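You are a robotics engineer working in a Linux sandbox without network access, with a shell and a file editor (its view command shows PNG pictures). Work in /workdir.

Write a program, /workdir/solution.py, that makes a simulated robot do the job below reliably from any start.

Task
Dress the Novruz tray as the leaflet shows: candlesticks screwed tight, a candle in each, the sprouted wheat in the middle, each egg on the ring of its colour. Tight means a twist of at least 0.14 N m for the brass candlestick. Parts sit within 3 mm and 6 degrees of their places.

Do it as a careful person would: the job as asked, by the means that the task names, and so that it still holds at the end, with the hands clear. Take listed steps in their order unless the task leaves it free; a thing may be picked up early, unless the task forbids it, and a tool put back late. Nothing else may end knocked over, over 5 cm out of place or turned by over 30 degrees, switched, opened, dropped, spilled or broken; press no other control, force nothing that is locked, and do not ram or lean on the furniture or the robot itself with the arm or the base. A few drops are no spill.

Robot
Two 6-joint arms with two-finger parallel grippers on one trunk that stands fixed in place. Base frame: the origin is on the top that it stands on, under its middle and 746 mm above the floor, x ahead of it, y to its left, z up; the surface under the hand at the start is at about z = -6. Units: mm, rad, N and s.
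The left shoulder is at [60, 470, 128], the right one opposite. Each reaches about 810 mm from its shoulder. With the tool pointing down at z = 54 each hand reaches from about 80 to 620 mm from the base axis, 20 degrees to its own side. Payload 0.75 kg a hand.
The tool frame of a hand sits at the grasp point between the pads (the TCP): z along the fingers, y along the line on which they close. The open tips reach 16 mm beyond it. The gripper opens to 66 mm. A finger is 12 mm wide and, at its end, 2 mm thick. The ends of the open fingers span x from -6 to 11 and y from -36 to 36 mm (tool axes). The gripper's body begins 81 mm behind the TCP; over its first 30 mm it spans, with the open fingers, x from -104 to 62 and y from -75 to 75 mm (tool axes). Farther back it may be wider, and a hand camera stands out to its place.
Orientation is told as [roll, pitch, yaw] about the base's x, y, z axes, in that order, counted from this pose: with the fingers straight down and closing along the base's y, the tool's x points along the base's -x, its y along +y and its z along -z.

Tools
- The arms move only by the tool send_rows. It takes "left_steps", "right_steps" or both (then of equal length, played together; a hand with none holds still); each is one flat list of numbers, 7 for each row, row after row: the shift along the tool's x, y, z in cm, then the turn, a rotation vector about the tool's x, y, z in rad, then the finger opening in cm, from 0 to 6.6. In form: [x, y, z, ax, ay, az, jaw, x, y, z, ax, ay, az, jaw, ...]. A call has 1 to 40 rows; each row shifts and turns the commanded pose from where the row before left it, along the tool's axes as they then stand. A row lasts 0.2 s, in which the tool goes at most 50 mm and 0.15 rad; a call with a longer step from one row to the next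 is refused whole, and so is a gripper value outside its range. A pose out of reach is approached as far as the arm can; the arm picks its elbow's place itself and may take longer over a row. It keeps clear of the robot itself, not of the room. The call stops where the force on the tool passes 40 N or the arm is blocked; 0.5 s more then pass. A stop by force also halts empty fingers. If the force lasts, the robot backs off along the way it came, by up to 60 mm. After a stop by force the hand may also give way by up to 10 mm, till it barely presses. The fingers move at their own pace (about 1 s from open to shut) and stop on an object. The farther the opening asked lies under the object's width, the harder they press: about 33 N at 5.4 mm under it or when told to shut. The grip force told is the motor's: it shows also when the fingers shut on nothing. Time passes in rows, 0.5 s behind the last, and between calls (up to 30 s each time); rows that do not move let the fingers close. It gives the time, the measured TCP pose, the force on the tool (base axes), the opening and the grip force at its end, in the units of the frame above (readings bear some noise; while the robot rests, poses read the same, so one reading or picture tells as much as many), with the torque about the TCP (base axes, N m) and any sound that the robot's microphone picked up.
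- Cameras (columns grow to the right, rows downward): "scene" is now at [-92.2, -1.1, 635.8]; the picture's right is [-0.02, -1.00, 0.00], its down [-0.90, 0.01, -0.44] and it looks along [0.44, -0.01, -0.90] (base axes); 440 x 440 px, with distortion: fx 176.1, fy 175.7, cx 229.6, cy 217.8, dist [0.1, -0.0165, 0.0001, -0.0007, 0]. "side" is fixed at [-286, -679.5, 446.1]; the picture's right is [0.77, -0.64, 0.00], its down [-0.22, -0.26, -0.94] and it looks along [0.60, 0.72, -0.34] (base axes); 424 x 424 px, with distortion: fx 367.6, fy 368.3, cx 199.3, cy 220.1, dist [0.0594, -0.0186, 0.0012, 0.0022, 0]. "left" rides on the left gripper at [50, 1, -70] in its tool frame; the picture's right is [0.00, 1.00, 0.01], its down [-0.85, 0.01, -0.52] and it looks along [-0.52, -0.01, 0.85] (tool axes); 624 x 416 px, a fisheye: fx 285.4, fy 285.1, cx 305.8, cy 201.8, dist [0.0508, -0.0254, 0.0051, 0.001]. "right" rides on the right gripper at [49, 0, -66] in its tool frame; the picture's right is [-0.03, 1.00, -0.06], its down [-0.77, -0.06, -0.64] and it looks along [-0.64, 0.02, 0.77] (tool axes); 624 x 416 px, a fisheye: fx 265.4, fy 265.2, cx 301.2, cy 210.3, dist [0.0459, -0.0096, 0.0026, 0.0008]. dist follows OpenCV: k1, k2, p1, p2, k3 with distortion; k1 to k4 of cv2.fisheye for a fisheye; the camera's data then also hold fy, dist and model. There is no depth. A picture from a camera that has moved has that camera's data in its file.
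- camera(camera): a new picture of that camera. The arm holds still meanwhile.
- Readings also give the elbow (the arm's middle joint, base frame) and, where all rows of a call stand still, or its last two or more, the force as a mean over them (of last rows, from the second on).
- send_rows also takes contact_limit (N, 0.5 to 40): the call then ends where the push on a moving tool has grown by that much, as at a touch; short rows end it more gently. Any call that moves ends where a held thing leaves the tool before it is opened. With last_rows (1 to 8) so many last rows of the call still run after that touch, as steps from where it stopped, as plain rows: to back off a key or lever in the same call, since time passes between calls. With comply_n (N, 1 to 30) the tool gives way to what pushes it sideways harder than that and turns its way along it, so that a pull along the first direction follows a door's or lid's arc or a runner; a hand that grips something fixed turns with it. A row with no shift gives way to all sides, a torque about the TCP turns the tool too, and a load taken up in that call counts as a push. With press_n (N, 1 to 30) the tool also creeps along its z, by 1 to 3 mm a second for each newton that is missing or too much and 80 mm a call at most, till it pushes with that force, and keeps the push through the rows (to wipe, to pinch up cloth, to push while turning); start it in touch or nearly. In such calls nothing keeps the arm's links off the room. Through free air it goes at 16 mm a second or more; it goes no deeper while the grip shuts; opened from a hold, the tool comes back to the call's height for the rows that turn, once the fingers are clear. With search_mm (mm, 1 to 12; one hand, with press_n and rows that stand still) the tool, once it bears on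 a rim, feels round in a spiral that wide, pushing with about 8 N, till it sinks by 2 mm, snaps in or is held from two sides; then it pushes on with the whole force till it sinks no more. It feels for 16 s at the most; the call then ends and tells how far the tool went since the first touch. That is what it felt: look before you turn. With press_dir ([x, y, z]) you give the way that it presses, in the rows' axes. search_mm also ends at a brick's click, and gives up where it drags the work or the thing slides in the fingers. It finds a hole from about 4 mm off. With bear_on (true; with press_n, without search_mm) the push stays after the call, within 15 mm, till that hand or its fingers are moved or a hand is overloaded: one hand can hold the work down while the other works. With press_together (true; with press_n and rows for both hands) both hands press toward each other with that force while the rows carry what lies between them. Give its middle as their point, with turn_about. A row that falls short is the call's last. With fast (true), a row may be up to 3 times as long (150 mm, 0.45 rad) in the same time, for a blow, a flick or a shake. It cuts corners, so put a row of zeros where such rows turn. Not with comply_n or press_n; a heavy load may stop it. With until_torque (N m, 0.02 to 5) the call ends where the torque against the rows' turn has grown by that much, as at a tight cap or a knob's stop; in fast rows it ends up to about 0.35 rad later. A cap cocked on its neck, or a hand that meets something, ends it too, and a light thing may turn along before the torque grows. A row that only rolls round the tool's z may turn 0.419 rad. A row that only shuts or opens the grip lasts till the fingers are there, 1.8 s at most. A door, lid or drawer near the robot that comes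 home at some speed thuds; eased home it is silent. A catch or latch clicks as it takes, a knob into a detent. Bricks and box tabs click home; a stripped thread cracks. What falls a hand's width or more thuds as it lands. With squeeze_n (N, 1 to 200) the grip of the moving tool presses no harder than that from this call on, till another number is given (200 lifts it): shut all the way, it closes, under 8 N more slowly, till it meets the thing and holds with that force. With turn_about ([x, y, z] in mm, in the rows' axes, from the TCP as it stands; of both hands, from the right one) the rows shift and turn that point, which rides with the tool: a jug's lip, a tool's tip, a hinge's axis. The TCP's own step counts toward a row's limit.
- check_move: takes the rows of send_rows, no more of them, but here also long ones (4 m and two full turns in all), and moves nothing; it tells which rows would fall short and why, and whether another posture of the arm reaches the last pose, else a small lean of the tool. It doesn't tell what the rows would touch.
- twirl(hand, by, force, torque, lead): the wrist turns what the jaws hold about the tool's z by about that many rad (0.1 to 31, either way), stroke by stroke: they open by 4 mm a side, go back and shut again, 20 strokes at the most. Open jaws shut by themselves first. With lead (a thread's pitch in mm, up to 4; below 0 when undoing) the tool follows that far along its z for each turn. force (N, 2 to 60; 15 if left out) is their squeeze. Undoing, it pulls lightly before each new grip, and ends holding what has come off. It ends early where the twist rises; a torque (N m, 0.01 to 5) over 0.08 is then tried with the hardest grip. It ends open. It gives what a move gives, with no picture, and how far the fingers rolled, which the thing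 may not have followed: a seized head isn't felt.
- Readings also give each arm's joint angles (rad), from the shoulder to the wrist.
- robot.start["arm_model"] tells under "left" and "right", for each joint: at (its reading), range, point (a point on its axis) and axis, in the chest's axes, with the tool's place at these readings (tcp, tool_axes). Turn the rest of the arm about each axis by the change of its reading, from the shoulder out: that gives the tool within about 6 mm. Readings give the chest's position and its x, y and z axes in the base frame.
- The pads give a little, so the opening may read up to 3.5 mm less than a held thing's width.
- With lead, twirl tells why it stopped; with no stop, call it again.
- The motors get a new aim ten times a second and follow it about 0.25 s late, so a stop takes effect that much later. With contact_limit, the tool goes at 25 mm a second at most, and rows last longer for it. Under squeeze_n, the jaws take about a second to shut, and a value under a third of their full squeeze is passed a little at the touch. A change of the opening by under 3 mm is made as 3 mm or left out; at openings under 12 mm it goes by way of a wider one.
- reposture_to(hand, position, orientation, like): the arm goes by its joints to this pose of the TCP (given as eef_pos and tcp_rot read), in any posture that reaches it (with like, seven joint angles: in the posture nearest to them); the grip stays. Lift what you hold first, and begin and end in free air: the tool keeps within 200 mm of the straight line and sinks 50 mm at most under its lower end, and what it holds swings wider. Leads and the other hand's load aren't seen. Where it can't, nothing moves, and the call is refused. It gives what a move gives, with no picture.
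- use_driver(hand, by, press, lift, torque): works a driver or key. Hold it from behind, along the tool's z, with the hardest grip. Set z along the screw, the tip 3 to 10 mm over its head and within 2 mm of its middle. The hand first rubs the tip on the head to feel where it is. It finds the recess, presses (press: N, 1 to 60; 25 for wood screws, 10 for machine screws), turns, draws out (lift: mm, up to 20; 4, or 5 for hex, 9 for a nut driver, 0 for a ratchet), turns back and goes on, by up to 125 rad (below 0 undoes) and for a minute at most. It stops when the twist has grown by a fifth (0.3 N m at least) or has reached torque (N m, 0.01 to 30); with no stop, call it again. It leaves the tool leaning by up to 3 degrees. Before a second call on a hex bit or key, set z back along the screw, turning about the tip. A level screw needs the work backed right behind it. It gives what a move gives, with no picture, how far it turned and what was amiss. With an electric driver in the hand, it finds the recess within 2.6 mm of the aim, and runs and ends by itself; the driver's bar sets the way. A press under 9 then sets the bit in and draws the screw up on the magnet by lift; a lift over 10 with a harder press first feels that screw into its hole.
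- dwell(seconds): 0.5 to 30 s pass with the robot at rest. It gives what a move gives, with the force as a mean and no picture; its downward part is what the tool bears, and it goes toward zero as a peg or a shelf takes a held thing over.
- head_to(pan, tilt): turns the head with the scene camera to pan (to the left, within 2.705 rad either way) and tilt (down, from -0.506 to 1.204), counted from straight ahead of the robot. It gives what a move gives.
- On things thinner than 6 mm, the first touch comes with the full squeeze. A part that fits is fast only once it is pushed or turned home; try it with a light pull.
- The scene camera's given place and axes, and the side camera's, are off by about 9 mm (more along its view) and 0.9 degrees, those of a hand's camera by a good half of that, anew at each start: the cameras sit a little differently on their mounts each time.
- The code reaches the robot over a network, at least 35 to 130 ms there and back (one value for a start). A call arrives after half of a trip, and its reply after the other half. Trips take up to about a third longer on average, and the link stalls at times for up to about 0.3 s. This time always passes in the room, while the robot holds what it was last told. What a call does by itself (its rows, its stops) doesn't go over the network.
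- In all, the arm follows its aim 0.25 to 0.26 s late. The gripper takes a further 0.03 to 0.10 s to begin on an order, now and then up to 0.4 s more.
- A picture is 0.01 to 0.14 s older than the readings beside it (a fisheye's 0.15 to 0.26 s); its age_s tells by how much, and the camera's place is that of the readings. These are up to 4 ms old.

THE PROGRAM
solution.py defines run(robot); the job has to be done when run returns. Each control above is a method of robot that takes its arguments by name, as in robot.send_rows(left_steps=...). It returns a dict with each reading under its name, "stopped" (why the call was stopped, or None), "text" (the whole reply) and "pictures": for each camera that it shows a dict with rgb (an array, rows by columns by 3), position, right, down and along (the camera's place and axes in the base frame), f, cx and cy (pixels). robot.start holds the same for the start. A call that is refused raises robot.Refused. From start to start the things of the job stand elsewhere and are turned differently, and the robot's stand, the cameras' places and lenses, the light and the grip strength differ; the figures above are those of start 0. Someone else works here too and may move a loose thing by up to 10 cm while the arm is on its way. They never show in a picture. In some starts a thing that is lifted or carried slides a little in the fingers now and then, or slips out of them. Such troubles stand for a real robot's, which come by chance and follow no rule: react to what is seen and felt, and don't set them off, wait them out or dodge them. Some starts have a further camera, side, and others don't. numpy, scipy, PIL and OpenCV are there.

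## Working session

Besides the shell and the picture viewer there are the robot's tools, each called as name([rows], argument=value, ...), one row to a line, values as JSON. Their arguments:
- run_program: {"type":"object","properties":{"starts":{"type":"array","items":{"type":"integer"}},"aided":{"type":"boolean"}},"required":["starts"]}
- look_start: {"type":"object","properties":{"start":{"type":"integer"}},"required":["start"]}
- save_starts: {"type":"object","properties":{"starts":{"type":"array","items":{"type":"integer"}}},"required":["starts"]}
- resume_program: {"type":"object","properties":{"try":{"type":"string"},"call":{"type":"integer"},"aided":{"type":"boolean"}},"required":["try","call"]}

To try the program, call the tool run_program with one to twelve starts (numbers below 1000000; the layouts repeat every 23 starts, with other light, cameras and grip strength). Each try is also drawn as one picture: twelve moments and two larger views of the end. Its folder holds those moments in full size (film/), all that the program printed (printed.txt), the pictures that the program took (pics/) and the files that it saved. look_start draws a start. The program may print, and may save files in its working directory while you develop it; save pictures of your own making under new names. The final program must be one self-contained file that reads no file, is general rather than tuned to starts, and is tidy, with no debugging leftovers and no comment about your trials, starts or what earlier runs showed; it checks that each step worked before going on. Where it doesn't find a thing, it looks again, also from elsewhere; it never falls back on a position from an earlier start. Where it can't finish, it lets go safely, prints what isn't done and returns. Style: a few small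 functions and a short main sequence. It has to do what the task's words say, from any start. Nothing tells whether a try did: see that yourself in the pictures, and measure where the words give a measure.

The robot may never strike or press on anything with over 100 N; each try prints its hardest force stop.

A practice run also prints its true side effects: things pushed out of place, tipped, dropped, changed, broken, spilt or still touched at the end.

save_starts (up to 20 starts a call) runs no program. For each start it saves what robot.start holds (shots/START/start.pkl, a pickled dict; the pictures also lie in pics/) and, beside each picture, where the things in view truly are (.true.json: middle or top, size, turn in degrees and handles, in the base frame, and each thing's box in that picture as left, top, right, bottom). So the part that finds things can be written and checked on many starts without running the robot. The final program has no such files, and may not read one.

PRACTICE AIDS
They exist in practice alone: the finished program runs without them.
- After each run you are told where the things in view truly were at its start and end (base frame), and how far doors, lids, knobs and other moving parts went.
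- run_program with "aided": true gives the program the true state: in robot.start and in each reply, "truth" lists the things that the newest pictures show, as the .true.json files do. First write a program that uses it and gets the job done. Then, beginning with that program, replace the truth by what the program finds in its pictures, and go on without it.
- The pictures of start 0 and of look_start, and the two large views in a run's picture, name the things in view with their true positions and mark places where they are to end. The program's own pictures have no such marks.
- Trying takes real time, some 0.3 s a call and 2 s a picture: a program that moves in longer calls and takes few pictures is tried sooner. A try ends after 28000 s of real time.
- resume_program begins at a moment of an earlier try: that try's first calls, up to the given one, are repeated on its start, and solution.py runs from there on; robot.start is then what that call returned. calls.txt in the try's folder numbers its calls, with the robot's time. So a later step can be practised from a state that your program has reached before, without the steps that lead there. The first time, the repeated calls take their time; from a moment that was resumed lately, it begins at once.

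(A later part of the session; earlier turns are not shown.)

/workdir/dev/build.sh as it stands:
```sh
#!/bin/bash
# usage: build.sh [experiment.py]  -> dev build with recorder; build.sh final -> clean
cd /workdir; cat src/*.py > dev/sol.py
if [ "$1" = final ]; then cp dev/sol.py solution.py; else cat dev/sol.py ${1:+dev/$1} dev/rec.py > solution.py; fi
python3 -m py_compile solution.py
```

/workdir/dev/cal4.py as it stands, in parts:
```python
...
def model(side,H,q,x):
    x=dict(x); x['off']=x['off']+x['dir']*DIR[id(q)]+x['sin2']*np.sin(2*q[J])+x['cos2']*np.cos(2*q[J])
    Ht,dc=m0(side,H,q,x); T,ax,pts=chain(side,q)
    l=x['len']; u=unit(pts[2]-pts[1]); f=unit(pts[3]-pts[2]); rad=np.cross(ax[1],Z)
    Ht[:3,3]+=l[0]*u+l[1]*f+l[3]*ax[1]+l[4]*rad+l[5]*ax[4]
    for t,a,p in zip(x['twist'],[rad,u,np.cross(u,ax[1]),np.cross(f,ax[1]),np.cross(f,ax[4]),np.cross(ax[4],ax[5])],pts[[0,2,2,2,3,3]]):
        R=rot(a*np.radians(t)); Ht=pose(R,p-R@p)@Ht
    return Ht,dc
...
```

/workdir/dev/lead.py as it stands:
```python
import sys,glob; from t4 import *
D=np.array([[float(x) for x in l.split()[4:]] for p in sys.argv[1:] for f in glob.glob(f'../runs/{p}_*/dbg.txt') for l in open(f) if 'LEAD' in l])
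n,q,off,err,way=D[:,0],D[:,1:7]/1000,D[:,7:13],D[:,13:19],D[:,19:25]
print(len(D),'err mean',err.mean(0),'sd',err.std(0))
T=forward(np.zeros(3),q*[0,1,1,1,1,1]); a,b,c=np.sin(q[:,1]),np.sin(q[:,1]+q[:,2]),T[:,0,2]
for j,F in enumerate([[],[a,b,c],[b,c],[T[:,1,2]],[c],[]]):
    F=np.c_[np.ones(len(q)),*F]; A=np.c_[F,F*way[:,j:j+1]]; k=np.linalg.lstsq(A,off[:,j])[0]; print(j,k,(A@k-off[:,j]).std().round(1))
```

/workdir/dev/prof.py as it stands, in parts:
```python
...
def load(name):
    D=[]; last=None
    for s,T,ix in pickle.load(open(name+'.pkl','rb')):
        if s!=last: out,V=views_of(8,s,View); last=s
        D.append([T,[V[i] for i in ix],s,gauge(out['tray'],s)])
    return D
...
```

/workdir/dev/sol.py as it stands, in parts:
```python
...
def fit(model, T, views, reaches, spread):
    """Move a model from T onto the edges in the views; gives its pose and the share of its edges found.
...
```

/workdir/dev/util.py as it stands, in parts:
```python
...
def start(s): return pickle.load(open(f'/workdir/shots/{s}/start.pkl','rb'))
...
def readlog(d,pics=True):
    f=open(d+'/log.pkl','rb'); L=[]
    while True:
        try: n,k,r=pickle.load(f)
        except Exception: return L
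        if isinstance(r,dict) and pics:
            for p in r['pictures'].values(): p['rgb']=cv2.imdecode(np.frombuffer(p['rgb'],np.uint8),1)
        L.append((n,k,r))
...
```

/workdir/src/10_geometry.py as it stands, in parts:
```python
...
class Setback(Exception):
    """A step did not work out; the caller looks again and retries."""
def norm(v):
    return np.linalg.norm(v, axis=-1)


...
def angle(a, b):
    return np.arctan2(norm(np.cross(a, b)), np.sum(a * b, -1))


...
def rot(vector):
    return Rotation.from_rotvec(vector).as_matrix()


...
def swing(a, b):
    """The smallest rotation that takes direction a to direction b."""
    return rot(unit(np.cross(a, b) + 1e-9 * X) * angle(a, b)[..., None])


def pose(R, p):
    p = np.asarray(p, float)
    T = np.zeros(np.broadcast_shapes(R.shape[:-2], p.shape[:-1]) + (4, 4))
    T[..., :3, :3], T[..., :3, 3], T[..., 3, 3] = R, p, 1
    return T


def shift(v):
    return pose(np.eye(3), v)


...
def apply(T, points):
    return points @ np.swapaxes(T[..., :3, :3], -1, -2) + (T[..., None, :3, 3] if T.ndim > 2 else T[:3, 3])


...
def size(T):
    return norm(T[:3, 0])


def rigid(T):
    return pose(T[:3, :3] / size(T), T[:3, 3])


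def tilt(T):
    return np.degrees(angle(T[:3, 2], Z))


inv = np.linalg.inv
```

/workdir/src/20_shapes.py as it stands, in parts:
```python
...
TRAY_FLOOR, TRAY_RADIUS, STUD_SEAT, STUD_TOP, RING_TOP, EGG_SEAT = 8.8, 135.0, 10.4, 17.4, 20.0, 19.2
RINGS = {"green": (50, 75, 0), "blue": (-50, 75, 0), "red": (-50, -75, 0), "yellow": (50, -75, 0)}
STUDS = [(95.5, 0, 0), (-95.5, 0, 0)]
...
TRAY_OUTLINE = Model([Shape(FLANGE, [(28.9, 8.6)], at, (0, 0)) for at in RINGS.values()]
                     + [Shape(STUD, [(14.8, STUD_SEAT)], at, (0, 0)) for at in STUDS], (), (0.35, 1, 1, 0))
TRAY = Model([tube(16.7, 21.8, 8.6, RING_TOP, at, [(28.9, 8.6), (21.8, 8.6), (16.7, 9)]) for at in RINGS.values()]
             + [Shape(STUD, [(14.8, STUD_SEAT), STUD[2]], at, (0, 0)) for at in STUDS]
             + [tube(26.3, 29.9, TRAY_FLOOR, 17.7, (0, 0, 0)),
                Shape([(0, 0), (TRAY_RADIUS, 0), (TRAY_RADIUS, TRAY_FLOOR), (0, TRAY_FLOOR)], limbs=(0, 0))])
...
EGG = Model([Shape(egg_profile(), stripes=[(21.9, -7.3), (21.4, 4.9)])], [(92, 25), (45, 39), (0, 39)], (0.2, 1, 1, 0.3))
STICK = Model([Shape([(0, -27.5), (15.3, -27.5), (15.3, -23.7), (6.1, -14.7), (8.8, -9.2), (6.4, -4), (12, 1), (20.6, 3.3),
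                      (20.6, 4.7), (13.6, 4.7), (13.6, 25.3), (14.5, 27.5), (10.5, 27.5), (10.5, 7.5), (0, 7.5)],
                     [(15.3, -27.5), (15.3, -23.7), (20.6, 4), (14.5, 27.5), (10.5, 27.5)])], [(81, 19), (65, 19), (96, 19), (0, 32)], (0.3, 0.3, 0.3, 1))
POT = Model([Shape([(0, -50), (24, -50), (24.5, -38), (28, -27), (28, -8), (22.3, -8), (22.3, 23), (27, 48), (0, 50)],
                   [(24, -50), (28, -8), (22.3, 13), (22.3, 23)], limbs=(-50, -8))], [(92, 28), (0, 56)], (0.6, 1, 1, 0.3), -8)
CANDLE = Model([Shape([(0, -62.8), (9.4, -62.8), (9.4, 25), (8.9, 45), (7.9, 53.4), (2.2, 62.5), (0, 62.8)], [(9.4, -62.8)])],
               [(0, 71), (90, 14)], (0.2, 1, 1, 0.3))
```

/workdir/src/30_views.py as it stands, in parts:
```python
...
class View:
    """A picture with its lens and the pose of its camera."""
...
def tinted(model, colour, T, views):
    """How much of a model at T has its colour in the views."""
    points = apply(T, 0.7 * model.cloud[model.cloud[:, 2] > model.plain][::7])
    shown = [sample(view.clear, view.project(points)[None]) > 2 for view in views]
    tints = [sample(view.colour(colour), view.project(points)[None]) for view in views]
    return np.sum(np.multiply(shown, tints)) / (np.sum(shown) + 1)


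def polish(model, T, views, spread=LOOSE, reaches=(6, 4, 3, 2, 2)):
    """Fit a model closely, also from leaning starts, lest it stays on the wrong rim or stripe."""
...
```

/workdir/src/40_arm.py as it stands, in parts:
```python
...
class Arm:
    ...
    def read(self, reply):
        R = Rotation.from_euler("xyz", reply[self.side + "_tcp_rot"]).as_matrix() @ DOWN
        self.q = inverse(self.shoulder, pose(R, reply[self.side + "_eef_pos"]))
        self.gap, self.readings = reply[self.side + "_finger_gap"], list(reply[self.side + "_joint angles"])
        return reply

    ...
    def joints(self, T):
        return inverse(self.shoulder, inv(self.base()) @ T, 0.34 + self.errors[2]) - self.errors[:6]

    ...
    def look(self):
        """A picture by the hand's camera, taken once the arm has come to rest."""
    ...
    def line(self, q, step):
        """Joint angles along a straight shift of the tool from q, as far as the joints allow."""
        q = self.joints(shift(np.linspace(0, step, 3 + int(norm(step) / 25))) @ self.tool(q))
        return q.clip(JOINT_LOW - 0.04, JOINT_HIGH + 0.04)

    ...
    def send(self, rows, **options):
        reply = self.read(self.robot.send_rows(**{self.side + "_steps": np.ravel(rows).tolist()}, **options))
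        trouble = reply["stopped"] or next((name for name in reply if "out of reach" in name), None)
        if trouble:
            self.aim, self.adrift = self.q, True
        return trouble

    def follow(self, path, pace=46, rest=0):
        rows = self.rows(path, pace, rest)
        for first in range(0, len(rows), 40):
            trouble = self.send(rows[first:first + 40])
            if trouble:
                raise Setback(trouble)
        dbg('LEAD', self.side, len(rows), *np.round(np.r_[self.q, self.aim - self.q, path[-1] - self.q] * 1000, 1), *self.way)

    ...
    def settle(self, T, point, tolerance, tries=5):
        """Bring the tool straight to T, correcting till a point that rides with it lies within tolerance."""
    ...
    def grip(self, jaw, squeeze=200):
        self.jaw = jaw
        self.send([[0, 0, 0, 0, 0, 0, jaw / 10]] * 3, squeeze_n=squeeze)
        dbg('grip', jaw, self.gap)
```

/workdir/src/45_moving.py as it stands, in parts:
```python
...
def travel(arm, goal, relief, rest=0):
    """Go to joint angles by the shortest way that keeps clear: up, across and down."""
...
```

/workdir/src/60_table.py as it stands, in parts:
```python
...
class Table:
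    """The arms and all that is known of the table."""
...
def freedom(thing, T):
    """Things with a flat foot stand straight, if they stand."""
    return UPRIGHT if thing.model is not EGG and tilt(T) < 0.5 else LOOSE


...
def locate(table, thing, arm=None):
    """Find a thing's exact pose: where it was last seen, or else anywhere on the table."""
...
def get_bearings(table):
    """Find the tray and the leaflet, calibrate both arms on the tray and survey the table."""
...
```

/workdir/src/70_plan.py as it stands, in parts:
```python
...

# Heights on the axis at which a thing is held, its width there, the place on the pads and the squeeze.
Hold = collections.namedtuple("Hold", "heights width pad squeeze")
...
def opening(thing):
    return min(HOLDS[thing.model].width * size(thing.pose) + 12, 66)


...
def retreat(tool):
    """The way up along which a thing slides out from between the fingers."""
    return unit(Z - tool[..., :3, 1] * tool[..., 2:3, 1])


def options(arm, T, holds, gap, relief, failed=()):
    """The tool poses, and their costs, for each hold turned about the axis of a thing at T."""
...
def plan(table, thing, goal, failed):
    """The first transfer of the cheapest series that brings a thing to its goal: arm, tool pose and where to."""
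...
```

```bash
cd /workdir; python3 - <<'E'
p='/workdir/src/70_plan.py'; s=open(p).read()
a=s.index('# Heights on'); b=s.index('LEANS,')
s=s[:a]+'''# Heights on the axis at which a thing is held, its width there, how much wider the fingers open, the place on
# the pads and the squeeze.
Hold = collections.namedtuple("Hold", "heights width spare pad squeeze")
HOLDS = {EGG: Hold([-2.5], 44, 12, (2.5, 0, 8), 12), STICK: Hold([19], 28, 14, (0, 0, 7), 30),
         POT: Hold([-17], 56, 14, (2.5, 0, 8), 15), CANDLE: Hold([5, 30], 19, 20, (2.5, 0, 9), 20)}
'''+s[b:]
s=s.replace("size(thing.pose) + 12, 66)","size(thing.pose) + HOLDS[thing.model].spare, 66)")
open(p,'w').write(s)
E
cat > src/80_hands.py <<'E'


# ---------------------------------------------------------------- picking up and setting down


def aligned(T, like):
    """The pose T of a round thing, turned about its axis to be as like another pose as can be."""
    return pose(swing(like[:3, 2], T[:3, 2]) @ like[:3, :3], T[:3, 3])


def track_tray(table, views):
    """Update the tray's pose from views that show it."""
    T, _ = fit(TRAY_OUTLINE, table.tray.pose, views, (8, 6, 4), FLAT)
    T, support = fit(TRAY, T, views, (4, 3, 2, 1.5), FLAT)
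    dbg('tray', (T - table.tray.pose)[:3, 3], support)
    if support < 0.3:
        raise Setback("the tray is not where it was")
    table.tray.pose = T


def in_hand(arm, thing, held):
    """Look at the held thing; gives its pose in the tool's frame, and the view."""
    if abs(arm.gap + 1.5 - HOLDS[thing.model].width * size(held)) > 7:
        raise Setback("it is not held as meant")
    view = arm.look()
    T, support = polish(thing.model, arm.tool() @ held, [view], LOOSE, (12, 9, 6, 4, 3, 2))
    dbg('held', (inv(arm.tool()) @ T - held)[:3, 3], np.degrees(angle(T[:3, 2], (arm.tool() @ held)[:3, 2])), support, 'tilt', tilt(T), truly(None, thing, T))
    shot(thing, T, [view])
    if support < 0.25:
        raise Setback("it does not show between the fingers")
    return aligned(inv(arm.tool()) @ T, held), view


def pick(table, thing, arm, tool):
    """Grasp a thing and lift it; gives its pose in the tool's frame."""
    hold, arm.jaw = HOLDS[thing.model], opening(thing)
    travel(table.use(arm), arm.joints(shift(30 * retreat(tool)) @ tool), table.relief(), rest=1)
    view = arm.look()
    T, support = fit(thing.model, thing.pose, [view], (10, 7, 5, 3, 2), np.multiply(freedom(thing, thing.pose), 0.2))
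    dbg('hover', (T - thing.pose)[:3, 3], np.degrees(angle(T[:3, 2], thing.pose[:3, 2])), support, truly(table, thing, T))
    shot(thing, T, [view])
    if support < 0.3 or tinted(thing.model, thing.colour, T, [view]) < 0.25:
        raise Setback("it has been moved")
    tool, thing.pose = aligned(T, thing.pose) @ inv(thing.pose) @ tool, aligned(T, thing.pose)
    arm.settle(shift(18 * retreat(tool)) @ tool, np.array(hold.pad), 2.5, 3)
    arm.settle(tool, np.array(hold.pad), 1.2, 4)
    arm.grip(0, hold.squeeze)
    held = inv(arm.tool()) @ thing.pose
    held[1, 3] = 0
    arm.follow(arm.line(arm.q, 40 * Z), pace=20)
    return in_hand(arm, thing, held)[0]


def carry(table, thing, arm, held, target):
    """Bring the held thing to a little above the pose target; gives that pose, turned as it is held."""
    relief = table.relief(thing)
    tools, costs = (part[0] for part in options(arm, target, inv(rigid(held))[None], opening(thing), relief))
    q = arm.joints(shift(22 * Z) @ tools)
    best = np.argmin(costs + 0.05 * abs(q - arm.q).max(1))
    dbg('carry', costs[best], q[best])
    if costs[best] > 30:
        raise Setback("it cannot be set down as it is held")
    arm.load = apply(held, thing.model.cloud[::11])
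    try:
        travel(arm, q[best], relief, rest=1)
    finally:
        arm.load = arm.load[:0]
    return tools[best] @ held


def release(thing, arm):
    arm.grip(opening(thing))
    arm.follow(arm.line(arm.q, 30 * retreat(arm.tool())), pace=15)


def put(table, thing, arm, held, target):
    """Set the held thing down at the pose target."""
    target = carry(table, thing, arm, held, target)
    held, view = in_hand(arm, thing, held)
    place = inv(table.tray.pose) @ target
    on_tray = norm(place[:2, 3]) < TRAY_RADIUS
    if on_tray:
        track_tray(table, [view])
        shot(table.tray, table.tray.pose, [view])
        target = table.tray.pose @ place
    tool, foot = target @ inv(held), apply(held, thing.model.parts[0].foot * Z)
    thing.pose = target
    depth = size(held) * {STICK: 7, CANDLE: 20, POT: 9, EGG: 0}[thing.model] * on_tray
    arm.settle(shift((depth + 3) * Z) @ tool, foot, 0.7, 6)
    if on_tray and norm(place[:2, 3]) > 50 and thing.model in (STICK, CANDLE):
        arm.send([[0] * 7] * 5, press_n=8, search_mm=4, press_dir=(-Z @ arm.tool()[:3, :3]).tolist())
        arm.aim, arm.adrift = arm.q, True
        dbg('pressed', apply(arm.tool(), foot) - apply(tool, foot), REC.last)
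        if thing.model is STICK:
            for _ in range(2):
                arm.read(arm.robot.twirl(hand=arm.side, by=25, force=25, torque=0.2, lead=1))
                dbg('twirled', apply(arm.tool(), foot) - apply(tool, foot), arm.gap, REC.last)
            arm.aim = arm.q
    else:
        arm.settle(shift(-0.5 * Z) @ tool, foot, 1, 1)
    release(thing, arm)
E
cat > src/90_main.py <<'E'


# ---------------------------------------------------------------- the job


def bring(table, thing, place):
    """Bring a thing to its place on the tray and see that it sits there."""
    arm, failed = None, []
    for _ in range(6):
        checkpoint(table)
        try:
            views = locate(table, thing, arm)
            if norm(apply(inv(table.tray.pose), thing.pose[:3, 3]) - place) < 20:
                track_tray(table, views)
                off = apply(inv(table.tray.pose), thing.pose[:3, 3]) - place
                dbg('RESULT', thing.name, off, tilt(thing.pose), truly(table, thing))
                if norm(off[:2]) < 2 and abs(off[2]) < 4 and tilt(thing.pose) < 4:
                    return True
            arm, tool, stop = plan(table, thing, table.tray.pose @ shift(place), failed)
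            failed.append(tool)
            put(table, thing, arm, pick(table, thing, arm, tool), stop)
            failed.pop()
        except Setback as setback:
            dbg('SETBACK', thing.name, setback)
            if arm and not arm.jaw:
                raise
    return False


def run(robot):
    table = Table(robot)
    get_bearings(table)
    work(table)


def work(table):
    for stick, stud in zip(table.sticks, STUDS):
        if not hasattr(stick, 'done'): stick.done = bring(table, stick, stud + (STUD_SEAT + 27.5) * Z)
    if not hasattr(table.wheat, 'done'): table.wheat.done = bring(table, table.wheat, (TRAY_FLOOR + 50) * Z)
    for egg in sorted(table.eggs, key=lambda egg: apply(table.tray.pose, np.array(RINGS[egg.colour]))[1]):
        if not hasattr(egg, 'done'): egg.done = bring(table, egg, RINGS[egg.colour] + (RING_TOP + EGG_SEAT) * Z)
    for candle, stud in zip(table.candles, sorted(STUDS, key=lambda stud: -apply(table.tray.pose, np.array(stud))[1])):
        if not hasattr(candle, 'done'): candle.done = bring(table, candle, stud + (STUD_SEAT + 35 + 62.8) * Z)
E
cat > dev/rec.py <<'E'


import pickle, time as _time, traceback, os, json, io
class Recorder:
    def __init__(s,robot):
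        s.r=robot; s.start=robot.start; s.Refused=robot.Refused; s.f=open('log.pkl','wb'); s.n=0; s.truth=robot.start.get('truth'); s.t=0; s.tray=None; s.last=''; s.table=None
        s.dump('start',{},robot.start)
    def dump(s,name,kw,rep):
        if isinstance(rep,dict):
            s.tray=next((t for t in rep.get('truth',[]) if 'tray' in t['name']),s.tray)
            rep=dict(rep); rep['pictures']={k:dict(p,rgb=cv2.imencode('.png',p['rgb'])[1].tobytes()) for k,p in rep.get('pictures',{}).items()}
        pickle.dump((name,kw,rep),s.f); s.f.flush()
    def __getattr__(s,name):
        def call(**kw):
            s.n+=1
            try: rep=getattr(s.r,name)(**kw)
            except s.Refused as e: s.dump(name,kw,str(e)); dbg('REFUSED',name,e); raise
            s.last={x:v for x,v in rep.items() if not x.startswith(('left_','right_','chest','head','left j','right j')) and x not in('text','time','truth','pictures','arm_model') and v}
            s.truth=rep.get('truth',s.truth); s.t=rep.get('time',s.t); s.dump(name,kw,rep); return rep
        return call
_run=run
def dbg(*a):
    with open('lead.txt' if a[0] in('LEAD','creep') else 'dbg.txt','a') as f, np.printoptions(precision=1,suppress=True,linewidth=200): print(f'[{REC.n} {REC.t:.0f}s]',*[round(float(x),2) if isinstance(x,(float,np.floating)) else x for x in a],file=f)
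def truly(table,thing,T=None):
    table=REC.table=table or REC.table; T=thing.pose if T is None else T
    if REC.tray is None or T is None: return ''
    tr=REC.tray; G=rigid(table.tray.pose)@inv(pose(rot(Z*np.radians(tr['yaw'])),[*tr['centre'][:2],tr['foot_top_z'][0]]))
    c=[t for t in REC.truth if set(thing.name.split())<=set(t['name'].split()) and 'size' in t]
    if not c: return '<?>'
    t=min(c,key=lambda t:norm(t['centre']-T[:3,3])); return '<err %.1f %.1f %.1f tilt %s>'%(*(T[:3,3]-apply(G,np.array(t['centre']))),t['tilt'])
def shot(thing,T,views):
    with open('shots.pkl','ab') as f: pickle.dump((REC.n,thing.name,T,[(v.call,v.pose,v.arm.tool(v.q)) for v in views]),f)
_vi=View.__init__
def _vinit(s,p): _vi(s,p); s.call=REC.n
View.__init__=_vinit
def _things(t): return [t.tray,t.leaflet,t.stand,t.board,*t.things]
def checkpoint(t):
    REC.table=t
    st=dict(arms=[{k:v for k,v in a.__dict__.items() if k!='robot'} for a in t.arms],things=[{k:v for k,v in a.__dict__.items() if k!='model'} for a in _things(t)],clutter=np.float32(t.clutter),views=[(getattr(v,'dir',os.getcwd()),v.call,v.pose) for v in t.views],tray=REC.tray)
    pickle.dump(st,open(f'ck{REC.n}.pkl','wb')); dbg('CK')
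def restore(path,robot):
    import sys; sys.path.insert(0,'/workdir/dev'); import util
    st=pickle.load(open(path,'rb')); logs={d:util.readlog(d) for d in {v[0] for v in st['views']}}
    robot.start=util.start(0); t=Table(robot); robot.tray=st['tray']
    for a,d in zip(t.arms+_things(t),st['arms']+st['things']): a.__dict__.update(d)
    t.clutter=st['clutter']
    for d,c,P in st['views']:
        v=View(list(logs[d][c][2]['pictures'].values())[0]); v.pose=P; v.dir=d; v.call=c; t.views.append(v)
    return t
def run(robot):
    global REC
    REC=Recorder(robot); t=_time.process_time()
    if robot.start.get('time',1)>0:
        path=open('/workdir/dev/resume.txt').read().strip(); table=restore(path,REC); n=int(path.split('ck')[-1][:-4])
        for _ in range(n): REC.dump('skip',{},'')
        REC.n=n; work(table)
    else: _run(REC)
    dbg('cpu',_time.process_time()-t)
E
sed -i 's/dbg.txt/lead.txt/' dev/lead.py; dev/build.sh
```

```text
(no output)
```

run_program(starts=[15], aided=true)

```text
start 15: the program crashed; ended at 646 s after 236 calls; force stops 1, the hardest at 40 N; side effects: kh stick1 is still touched; picture: runs/010_start15/film.png
truly, at the start (base frame, mm): copper novruz tray middle [266.0, 1.0, 8.0], turned -98.0 degrees; green dyed egg middle [72.0, 196.0, 18.0], turned 64.0 degrees; blue dyed egg middle [373.0, 337.0, 18.0], turned -151.0 degrees; yellow dyed egg middle [203.0, 389.0, 18.0], turned 68.0 degrees; red dyed egg middle [384.0, 152.0, 19.0], turned 144.0 degrees; red novruz candle middle [343.0, -244.0, 66.0], turned -91.0 degrees; red novruz candle middle [369.0, -279.0, 66.0], turned -14.0 degrees; pot of sprouted wheat middle [234.0, -366.0, 54.0], turned 120.0 degrees; brass candlestick middle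 [178.0, -200.0, 18.0], turned 102.0 degrees; brass candlestick middle [401.0, -225.0, 18.0], turned -7.0 degrees; leaflet middle [503.0, 61.0, 131.0], turned -87.0 degrees; candle board middle [295.0, -305.0, 15.0], turned -81.0 degrees; egg stand middle [231.0, 259.0, 8.0], turned -75.0 degrees; blue jeans middle [298.0, 502.0, 33.0], its own corners (two of the hem, then the upper outer ends) [[460.0, 574.0, 22.0], [313.0, 605.0, 24.0], [206.0, 592.0, 1.0], [270.0, 501.0, 5.0]], the middle of its top edge [211.0, 509.0, 0.0], 24% lying open; yellow t-shirt middle [414.0, -550.0, 34.0], its own corners (two of the hem, then the upper outer ends) [[410.0, -469.0, 0.0], [436.0, -542.0, 0.0], [318.0, -576.0, 0.0], [480.0, -482.0, 1.0]], the middle of its top edge [371.0, -646.0, 0.0], 17% lying open
truly, at the end (base frame, mm): copper novruz tray middle [265.0, 0.0, 8.0], turned -98.0 degrees; green dyed egg middle [72.0, 196.0, 18.0], turned 64.0 degrees; blue dyed egg middle [373.0, 337.0, 18.0], turned -151.0 degrees; yellow dyed egg middle [203.0, 389.0, 18.0], turned 68.0 degrees; red dyed egg middle [384.0, 152.0, 19.0], turned 144.0 degrees; red novruz candle middle [343.0, -244.0, 66.0], turned -91.0 degrees; red novruz candle middle [369.0, -279.0, 66.0], turned -14.0 degrees; pot of sprouted wheat middle [234.0, -366.0, 54.0], turned 120.0 degrees; brass candlestick middle [270.0, 9.0, 34.0], turned 153.0 degrees; brass candlestick middle [260.0, 11.0, 86.0], turned -157.0 degrees; blue jeans middle [298.0, 502.0, 33.0], its own corners (two of the hem, then the upper outer ends) [[460.0, 574.0, 22.0], [313.0, 605.0, 24.0], [206.0, 592.0, 1.0], [270.0, 501.0, 5.0]], the middle of its top edge [211.0, 509.0, 0.0], 24% lying open; leaflet middle [503.0, 61.0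, 131.0], turned -87.0 degrees; egg stand middle [231.0, 259.0, 8.0], turned -75.0 degrees; candle board middle [295.0, -305.0, 15.0], turned -81.0 degrees
Traceback (most recent call last):
  File "solution.py", line 1218, in run
    else: _run(REC)
          ~~~~^^^^^
  File "solution.py", line 1151, in run
    work(table)
    ~~~~^^^^^^^
  File "solution.py", line 1156, in work
    if not hasattr(stick, 'done'): stick.done = bring(table, stick, stud + (STUD_SEAT + 27.5) * Z)
                                                ~~~~~^^^^^^^^^^^^^^^^^^^^^^^^^^^^^^^^^^^^^^^^^^^^^
  File "solution.py", line 1139, in bring
    put(table, thing, arm, pick(table, thing, arm, tool), stop)
    ~~~^^^^^^^^^^^^^^^^^^^^^^^^^^^^^^^^^^^^^^^^^^^^^^^^^^^^^^^^
  File "solution.py", line 1106, in put
    arm.settle(shift((depth + 3) * Z) @ tool, foot, 0.7, 6)
    ~~~~~~~~~~^^^^^^^^^^^^^^^^^^^^^^^^^^^^^^^^^^^^^^^^^^^^^
  File "solution.py", line 622, in settle
    self.follow([goal], pace=12)
    ~~~~~~~~~~~^^^^^^^^^^^^^^^^^
  File "solution.py", line 605, in follow
    raise Setback(trouble)
<run_path>.Setback: stopped in row 9 (right hand): the force on the tool passed its limit at 40 N (the readings are from after the stop); the commanded pose is now the measured one
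```

```bash
cd /workdir; grep -v "travel\|sight" $(ls -d runs/* | tail -1)/dbg.txt | cut -c1-330 | head -90
```

```text
[0 0s] leaflet 0.93 [559.3  71.  262.6]
[33 53s] calibrated [264.4  -0.   -2.7] 256.9 [0.4 0.2 0.3 0.4 0.2 0.2 0.4 0.4 0.3 0.2 0.3 0.7 0.3 0.4]
[35 57s] leaflet 0.96 [557.8  64.4 256. ]
[65 94s] egg stand 0.88 [231.1 258.8   4.8]
[65 94s] candle board 0.79 [ 290.7 -306.5    4.8]
[65 94s] survey green egg [([70.0, 196.0, 15.0], 0.97), ([324.0, -48.0, 18.0], 0.36), ([224.0, -362.0, 38.0], 0.36)] <err -0.2 1.2 -1.5 tilt 101>
[65 94s] survey blue egg [([374.0, 335.0, 16.0], 0.89), ([343.0, 41.0, 15.0], 0.31), ([383.0, 149.0, 15.0], 0.0)] <err 2.3 -0.6 -0.5 tilt 101>
[65 94s] survey red egg [([383.0, 149.0, 15.0], 0.93), ([615.0, -602.0, 9.0], 0.55), ([204.0, 63.0, 17.0], 0.42)] <err 0.5 -1.7 -2.1 tilt 85>
[65 94s] survey yellow egg [([204.0, 389.0, 16.0], 0.96), ([173.0, -196.0, 16.0], 0.25), ([186.0, -41.0, 25.0], 0.23)] <err 1.8 1.4 0.1 tilt 101>
[65 94s] survey sprouted wheat [([229.0, -365.0, 54.0], 0.56), ([79.0, 202.0, 47.0], 0.18), ([249.0, -363.0, 20.0], 0.16)] <err -2.9 1.9 1.4 tilt 0>
[65 94s] survey candle [([366.0, -281.0, 67.0], 0.83), ([339.0, -246.0, 67.0], 0.78), ([423.0, 120.0, 54.0], 0.37)] <err -1.4 -0.5 3.1 tilt 0>
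[65 94s] survey candle [([339.0, -246.0, 67.0], 0.78), ([423.0, 120.0, 54.0], 0.37), ([383.0, 162.0, 64.0], 0.3)] <err -1.9 -0.5 3.0 tilt 0>
[65 94s] survey candlestick [([175.0, -201.0, 17.0], 0.73), ([398.0, -227.0, 16.0], 0.58), ([377.0, -223.0, 14.0], 0.39)] <err -1.3 0.1 0.8 tilt 81>
[65 94s] survey candlestick [([398.0, -227.0, 16.0], 0.58), ([377.0, -223.0, 14.0], 0.39), ([203.0, -34.0, 17.0], 0.34)] <err -0.6 -0.9 -0.2 tilt 81>
[65 94s] leaflet 0.33 <err 9.1 -0.9 0.5 tilt 0>
[65 94s] CK
[69 127s] inspect candlestick [ 174.8 -200.9   17.1] 81.56 0.76 [0.65, 0.26, 0.07] <err -1.2 0.0 0.8 tilt 81>
[69 127s] plan candlestick right lean 54.0 pick 1.2 total 2.68 to [260.  -80.   31.8] 0.0
[71 134s] hover [ 0.4 -0.9  2. ] 1.62 0.55 <err -0.8 -0.9 2.9 tilt 81>
[72 136s] settle [ 0.8  0.2 -0.6] [-2.3  2.   1.1  5.1 -3.9 -7.2]
[73 137s] settle [0.9 0.4 0.4] [-2.2  0.6 -1.8  1.7  0.5 -1.3]
[74 139s] grip 0 25.8
[76 140s] held [0.4 0.6 0.6] 0.79 0.51 tilt 78.75 <err -1.4 -1.3 2.1 tilt 80>
[76 140s] carry 0.19 [ 1.5  0.6  1.7 -1.1  1.1 -1. ]
[78 145s] held [ 1.2  0.2 -1.5] 1.08 0.79 tilt 1.01 <err -1.1 -0.8 4.0 tilt 2>
[78 145s] tray [0.5 0.1 0. ] 0.8
[79 147s] settle [0.5 0.2 3.3] [ 1.3 -5.4 -0.7 -3.6  5.3 -8.5]
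[80 148s] settle [2.5 0.1 3. ] [-2.9 -4.8  1.5 -9.6  2.2  5.1]
[81 149s] settle [3.  0.2 2.8] [ -3.2  -3.8   2.1 -13.2   1.4   5.5]
[82 150s] settle [3.1 0.5 3. ] [-6.6 -2.4 -7.7  1.9  4.5 -6.7]
[83 151s] settle [3.4 0.6 2.8] [-5.9 -1.5 -5.1 -5.2  3.2 -3.1]
[84 152s] settle [3.6 0.7 2.8] [-5.4 -1.9 -2.7 -9.2  2.3  3.5]
[85 166s] pressed [0.1 6.9 4.7] {'stopped': 'stopped in row 5 (right hand): it sank and bears again, or is held from two sides; the commanded pose is now the measured one', 'the right tool went since the first touch': [-2.4, 6.2, -7.5], 'stopped in row 5 (right hand)': 'it sank and bears again, or is held from two sides; the com
[86 190s] twirled [ 2.7 26.4  9. ] 0.0 {'stopped': 'the grip shut on nothing', 'fingers rolled': 3.665, 'strokes': 2}
[87 192s] twirled [ 2.7 26.4  9. ] 0.0 {'stopped': 'the jaws are shut, and hold nothing'}
[88 194s] grip 40.64 39.9
[89 196s] CK
[95 204s] inspect candlestick [291.6 -72.5  24.5] 79.52 0.58 [0.4, 0.37, 0.29] <err -2.1 -0.5 1.2 tilt 80>
[95 204s] plan candlestick right lean -45.0 pick 0.11 total 1.52 to [260.  -80.   31.8] 0.0
[97 213s] hover [ 1.2 -0.3  1.2] 3.24 0.56 <err -0.9 -0.9 2.4 tilt 80>
[98 214s] settle [-1.6  1.2  0.1] [ 1.4 -2.4  0.2  6.6 -4.1 -0.9]
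[99 216s] settle [ 1.6 -1.2 -0.6] [-2.8 -1.6  6.2 -3.8 -5.3  3.7]
[100 217s] settle [ 0.3  0.4 -0.3] [-2.5  5.2 -9.8  6.1  7.4 -4.3]
[101 219s] grip 0 26.0
[103 220s] held [0.1 0.1 1.1] 3.36 0.54 tilt 83.23 <err -1.4 -0.9 1.8 tilt 82>
[103 220s] carry 0.2 [ 0.8  0.7  1.4  0.7  1.4 -2.2]
[105 224s] held [ 0.  -0.1 -0.1] 0.19 0.57 tilt 0.66 <err 0.0 -0.1 1.7 tilt 1>
[105 224s] tray [-0.9  1.2  0.1] 0.52
[106 226s] settle [ 2.  -1.5  1.3] [-3.3 -6.1  1.9 -5.  -2.2  7.1]
[107 227s] settle [ 1.6 -0.6  1.5] [-3.2 -3.  -1.3 -1.6  1.9 -1.9]
[108 228s] settle [1.7 1.4 1.4] [-2.2  0.7 -5.2  4.1  1.  -0.5]
[109 229s] settle [1.6 1.4 1.5] [-3.3 -0.5 -2.   7.6 -1.7  0.2]
[110 230s] settle [1.5 1.4 1.5] [-2.9  0.  -3.   6.9 -0.4 -0.5]
[111 231s] settle [1.4 1.3 1.5] [-2.9 -0.4 -2.3  6.9 -0.6 -0.7]
[112 248s] pressed [-4.9  7.9  3. ] {'stopped': 'stopped in row 5 (right hand): it sank and bears again, or is held from two sides; the commanded pose is now the measured one', 'the right tool went since the first touch': [-5.8, 8.6, -8.2], 'stopped in row 5 (right hand)': 'it sank and bears again, or is held from two sides; the
[113 306s] twirled [-5.6 37.7  9.6] 0.0 {'stopped': 'the grip shut on nothing', 'fingers rolled': 4.276, 'strokes': 3}
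[114 308s] twirled [-5.6 37.7  9.6] 0.0 {'stopped': 'the jaws are shut, and hold nothing'}
[115 310s] grip 40.64 39.9
[116 312s] CK
[121 319s] inspect candlestick [234.5 -66.   22.5] 83.29 0.57 [0.37, 0.03, 0.0] <err -0.4 -5.3 -0.8 tilt 81>
[121 319s] plan candlestick right lean -36.0 pick 1.88 total 3.23 to [260.  -80.   31.9] 0.0
[123 326s] hover [-0.1  1.4  2.8] 0.48 0.7 <err -0.5 -4.0 2.0 tilt 81>
[124 327s] settle [ 0.2 -1.  -0.3] [ -1.4  -1.1   5.2  20.7   1.4 -23. ]
[125 329s] settle [ 1.2  0.  -0.2] [ -1.5   1.   -4.5 -18.4  -5.3  21. ]
[126 329s] settle [ 1.4  0.1 -0.2] [ -2.2   1.6  -4.8 -17.6  -3.7  21.2]
[127 331s] settle [-1.6 -0.3 -1.2] [  4.1   1.6   5.4  27.5   1.7 -19.9]
[128 332s] settle [-0.3  1.4  0.4] [ 2.   1.8 -3.4 -0.1  0.8 -4.6]
[129 333s] grip 0 26.0
[132 335s] held [ 1.  -0.2  1.5] 1.04 0.51 tilt 81.39 <err -0.7 -4.2 1.9 tilt 80>
[132 335s] carry 0.13 [ 1.4  0.5  1.6 -0.8  1.   1.7]
[134 340s] held [ 0.6  0.4 -0.7] 2.19 0.61 tilt 2.17 <err -2.2 -3.2 2.2 tilt 1>
[134 340s] tray [-1.5 -3.9 -0. ] 0.56
[135 342s] settle [-2.4  1.2  1.6] [ 8.6  0.3 -5.2 -0.8 10.6  4.4]
[136 343s] settle [-2.2  1.4  1.5] [ 4.6 -3.6 -1.   3.4  0.1 -8.4]
[137 344s] settle [-2.1  1.4  1.5] [ 4.4 -3.5 -1.1  3.4 -0.1 -8.6]
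[138 345s] settle [-1.5  1.5  1.5] [ 3.  -3.2 -1.5  3.  -0.3  1.1]
[139 346s] settle [-0.4  1.7  1.3] [ 0.7 -3.2 -0.1  0.4 -4.8  2.2]
[140 347s] settle [1.6 1.7 1.4] [  0.2  -1.4   0.3 -10.4  -5.    6.8]
[141 364s] pressed [ 0.7  0.7 10.9] {'the right tool went since the first touch': [-1.2, -0.7, -0.3]}
[142 403s] twirled [6.2 8.6 8.5] 0.0 {'stopped': 'the grip shut on nothing', 'fingers rolled': 0.14, 'strokes': 1}
[143 405s] twirled [6.2 8.6 8.5] 0.0 {'stopped': 'the jaws are shut, and hold nothing'}
[144 407s] grip 40.64 39.9
[145 409s] CK
[151 415s] inspect candlestick [289.  -85.6  13.4] 79.43 0.3 [0.3, 0.28, 0.17] <err 2.3 -5.7 -11.0 tilt 77>
[155 422s] inspect candlestick [287.3 -79.3  25. ] 79.42 0.6 [0.34, 0.31, 0.22] <err 0.6 0.5 0.7 tilt 77>
[155 422s] plan candlestick right lean 45.0 pick 0.8 total 2.25 to [262.5  -2.6  31.9] 0.0
[157 431s] hover [ 2.3 -0.6  1.8] 3.71 0.55 <err 2.8 -0.1 2.5 tilt 77>
[158 433s] settle [ 1.9 -1.1 -1.1] [-2.9  2.1 -1.3 -4.2 -1.1 -1.7]
[159 435s] settle [ 0.  -0.1  1. ] [-0.4 -4.5  3.9  0.6 -2.9  1.1]
[160 436s] grip 0 26.7
```

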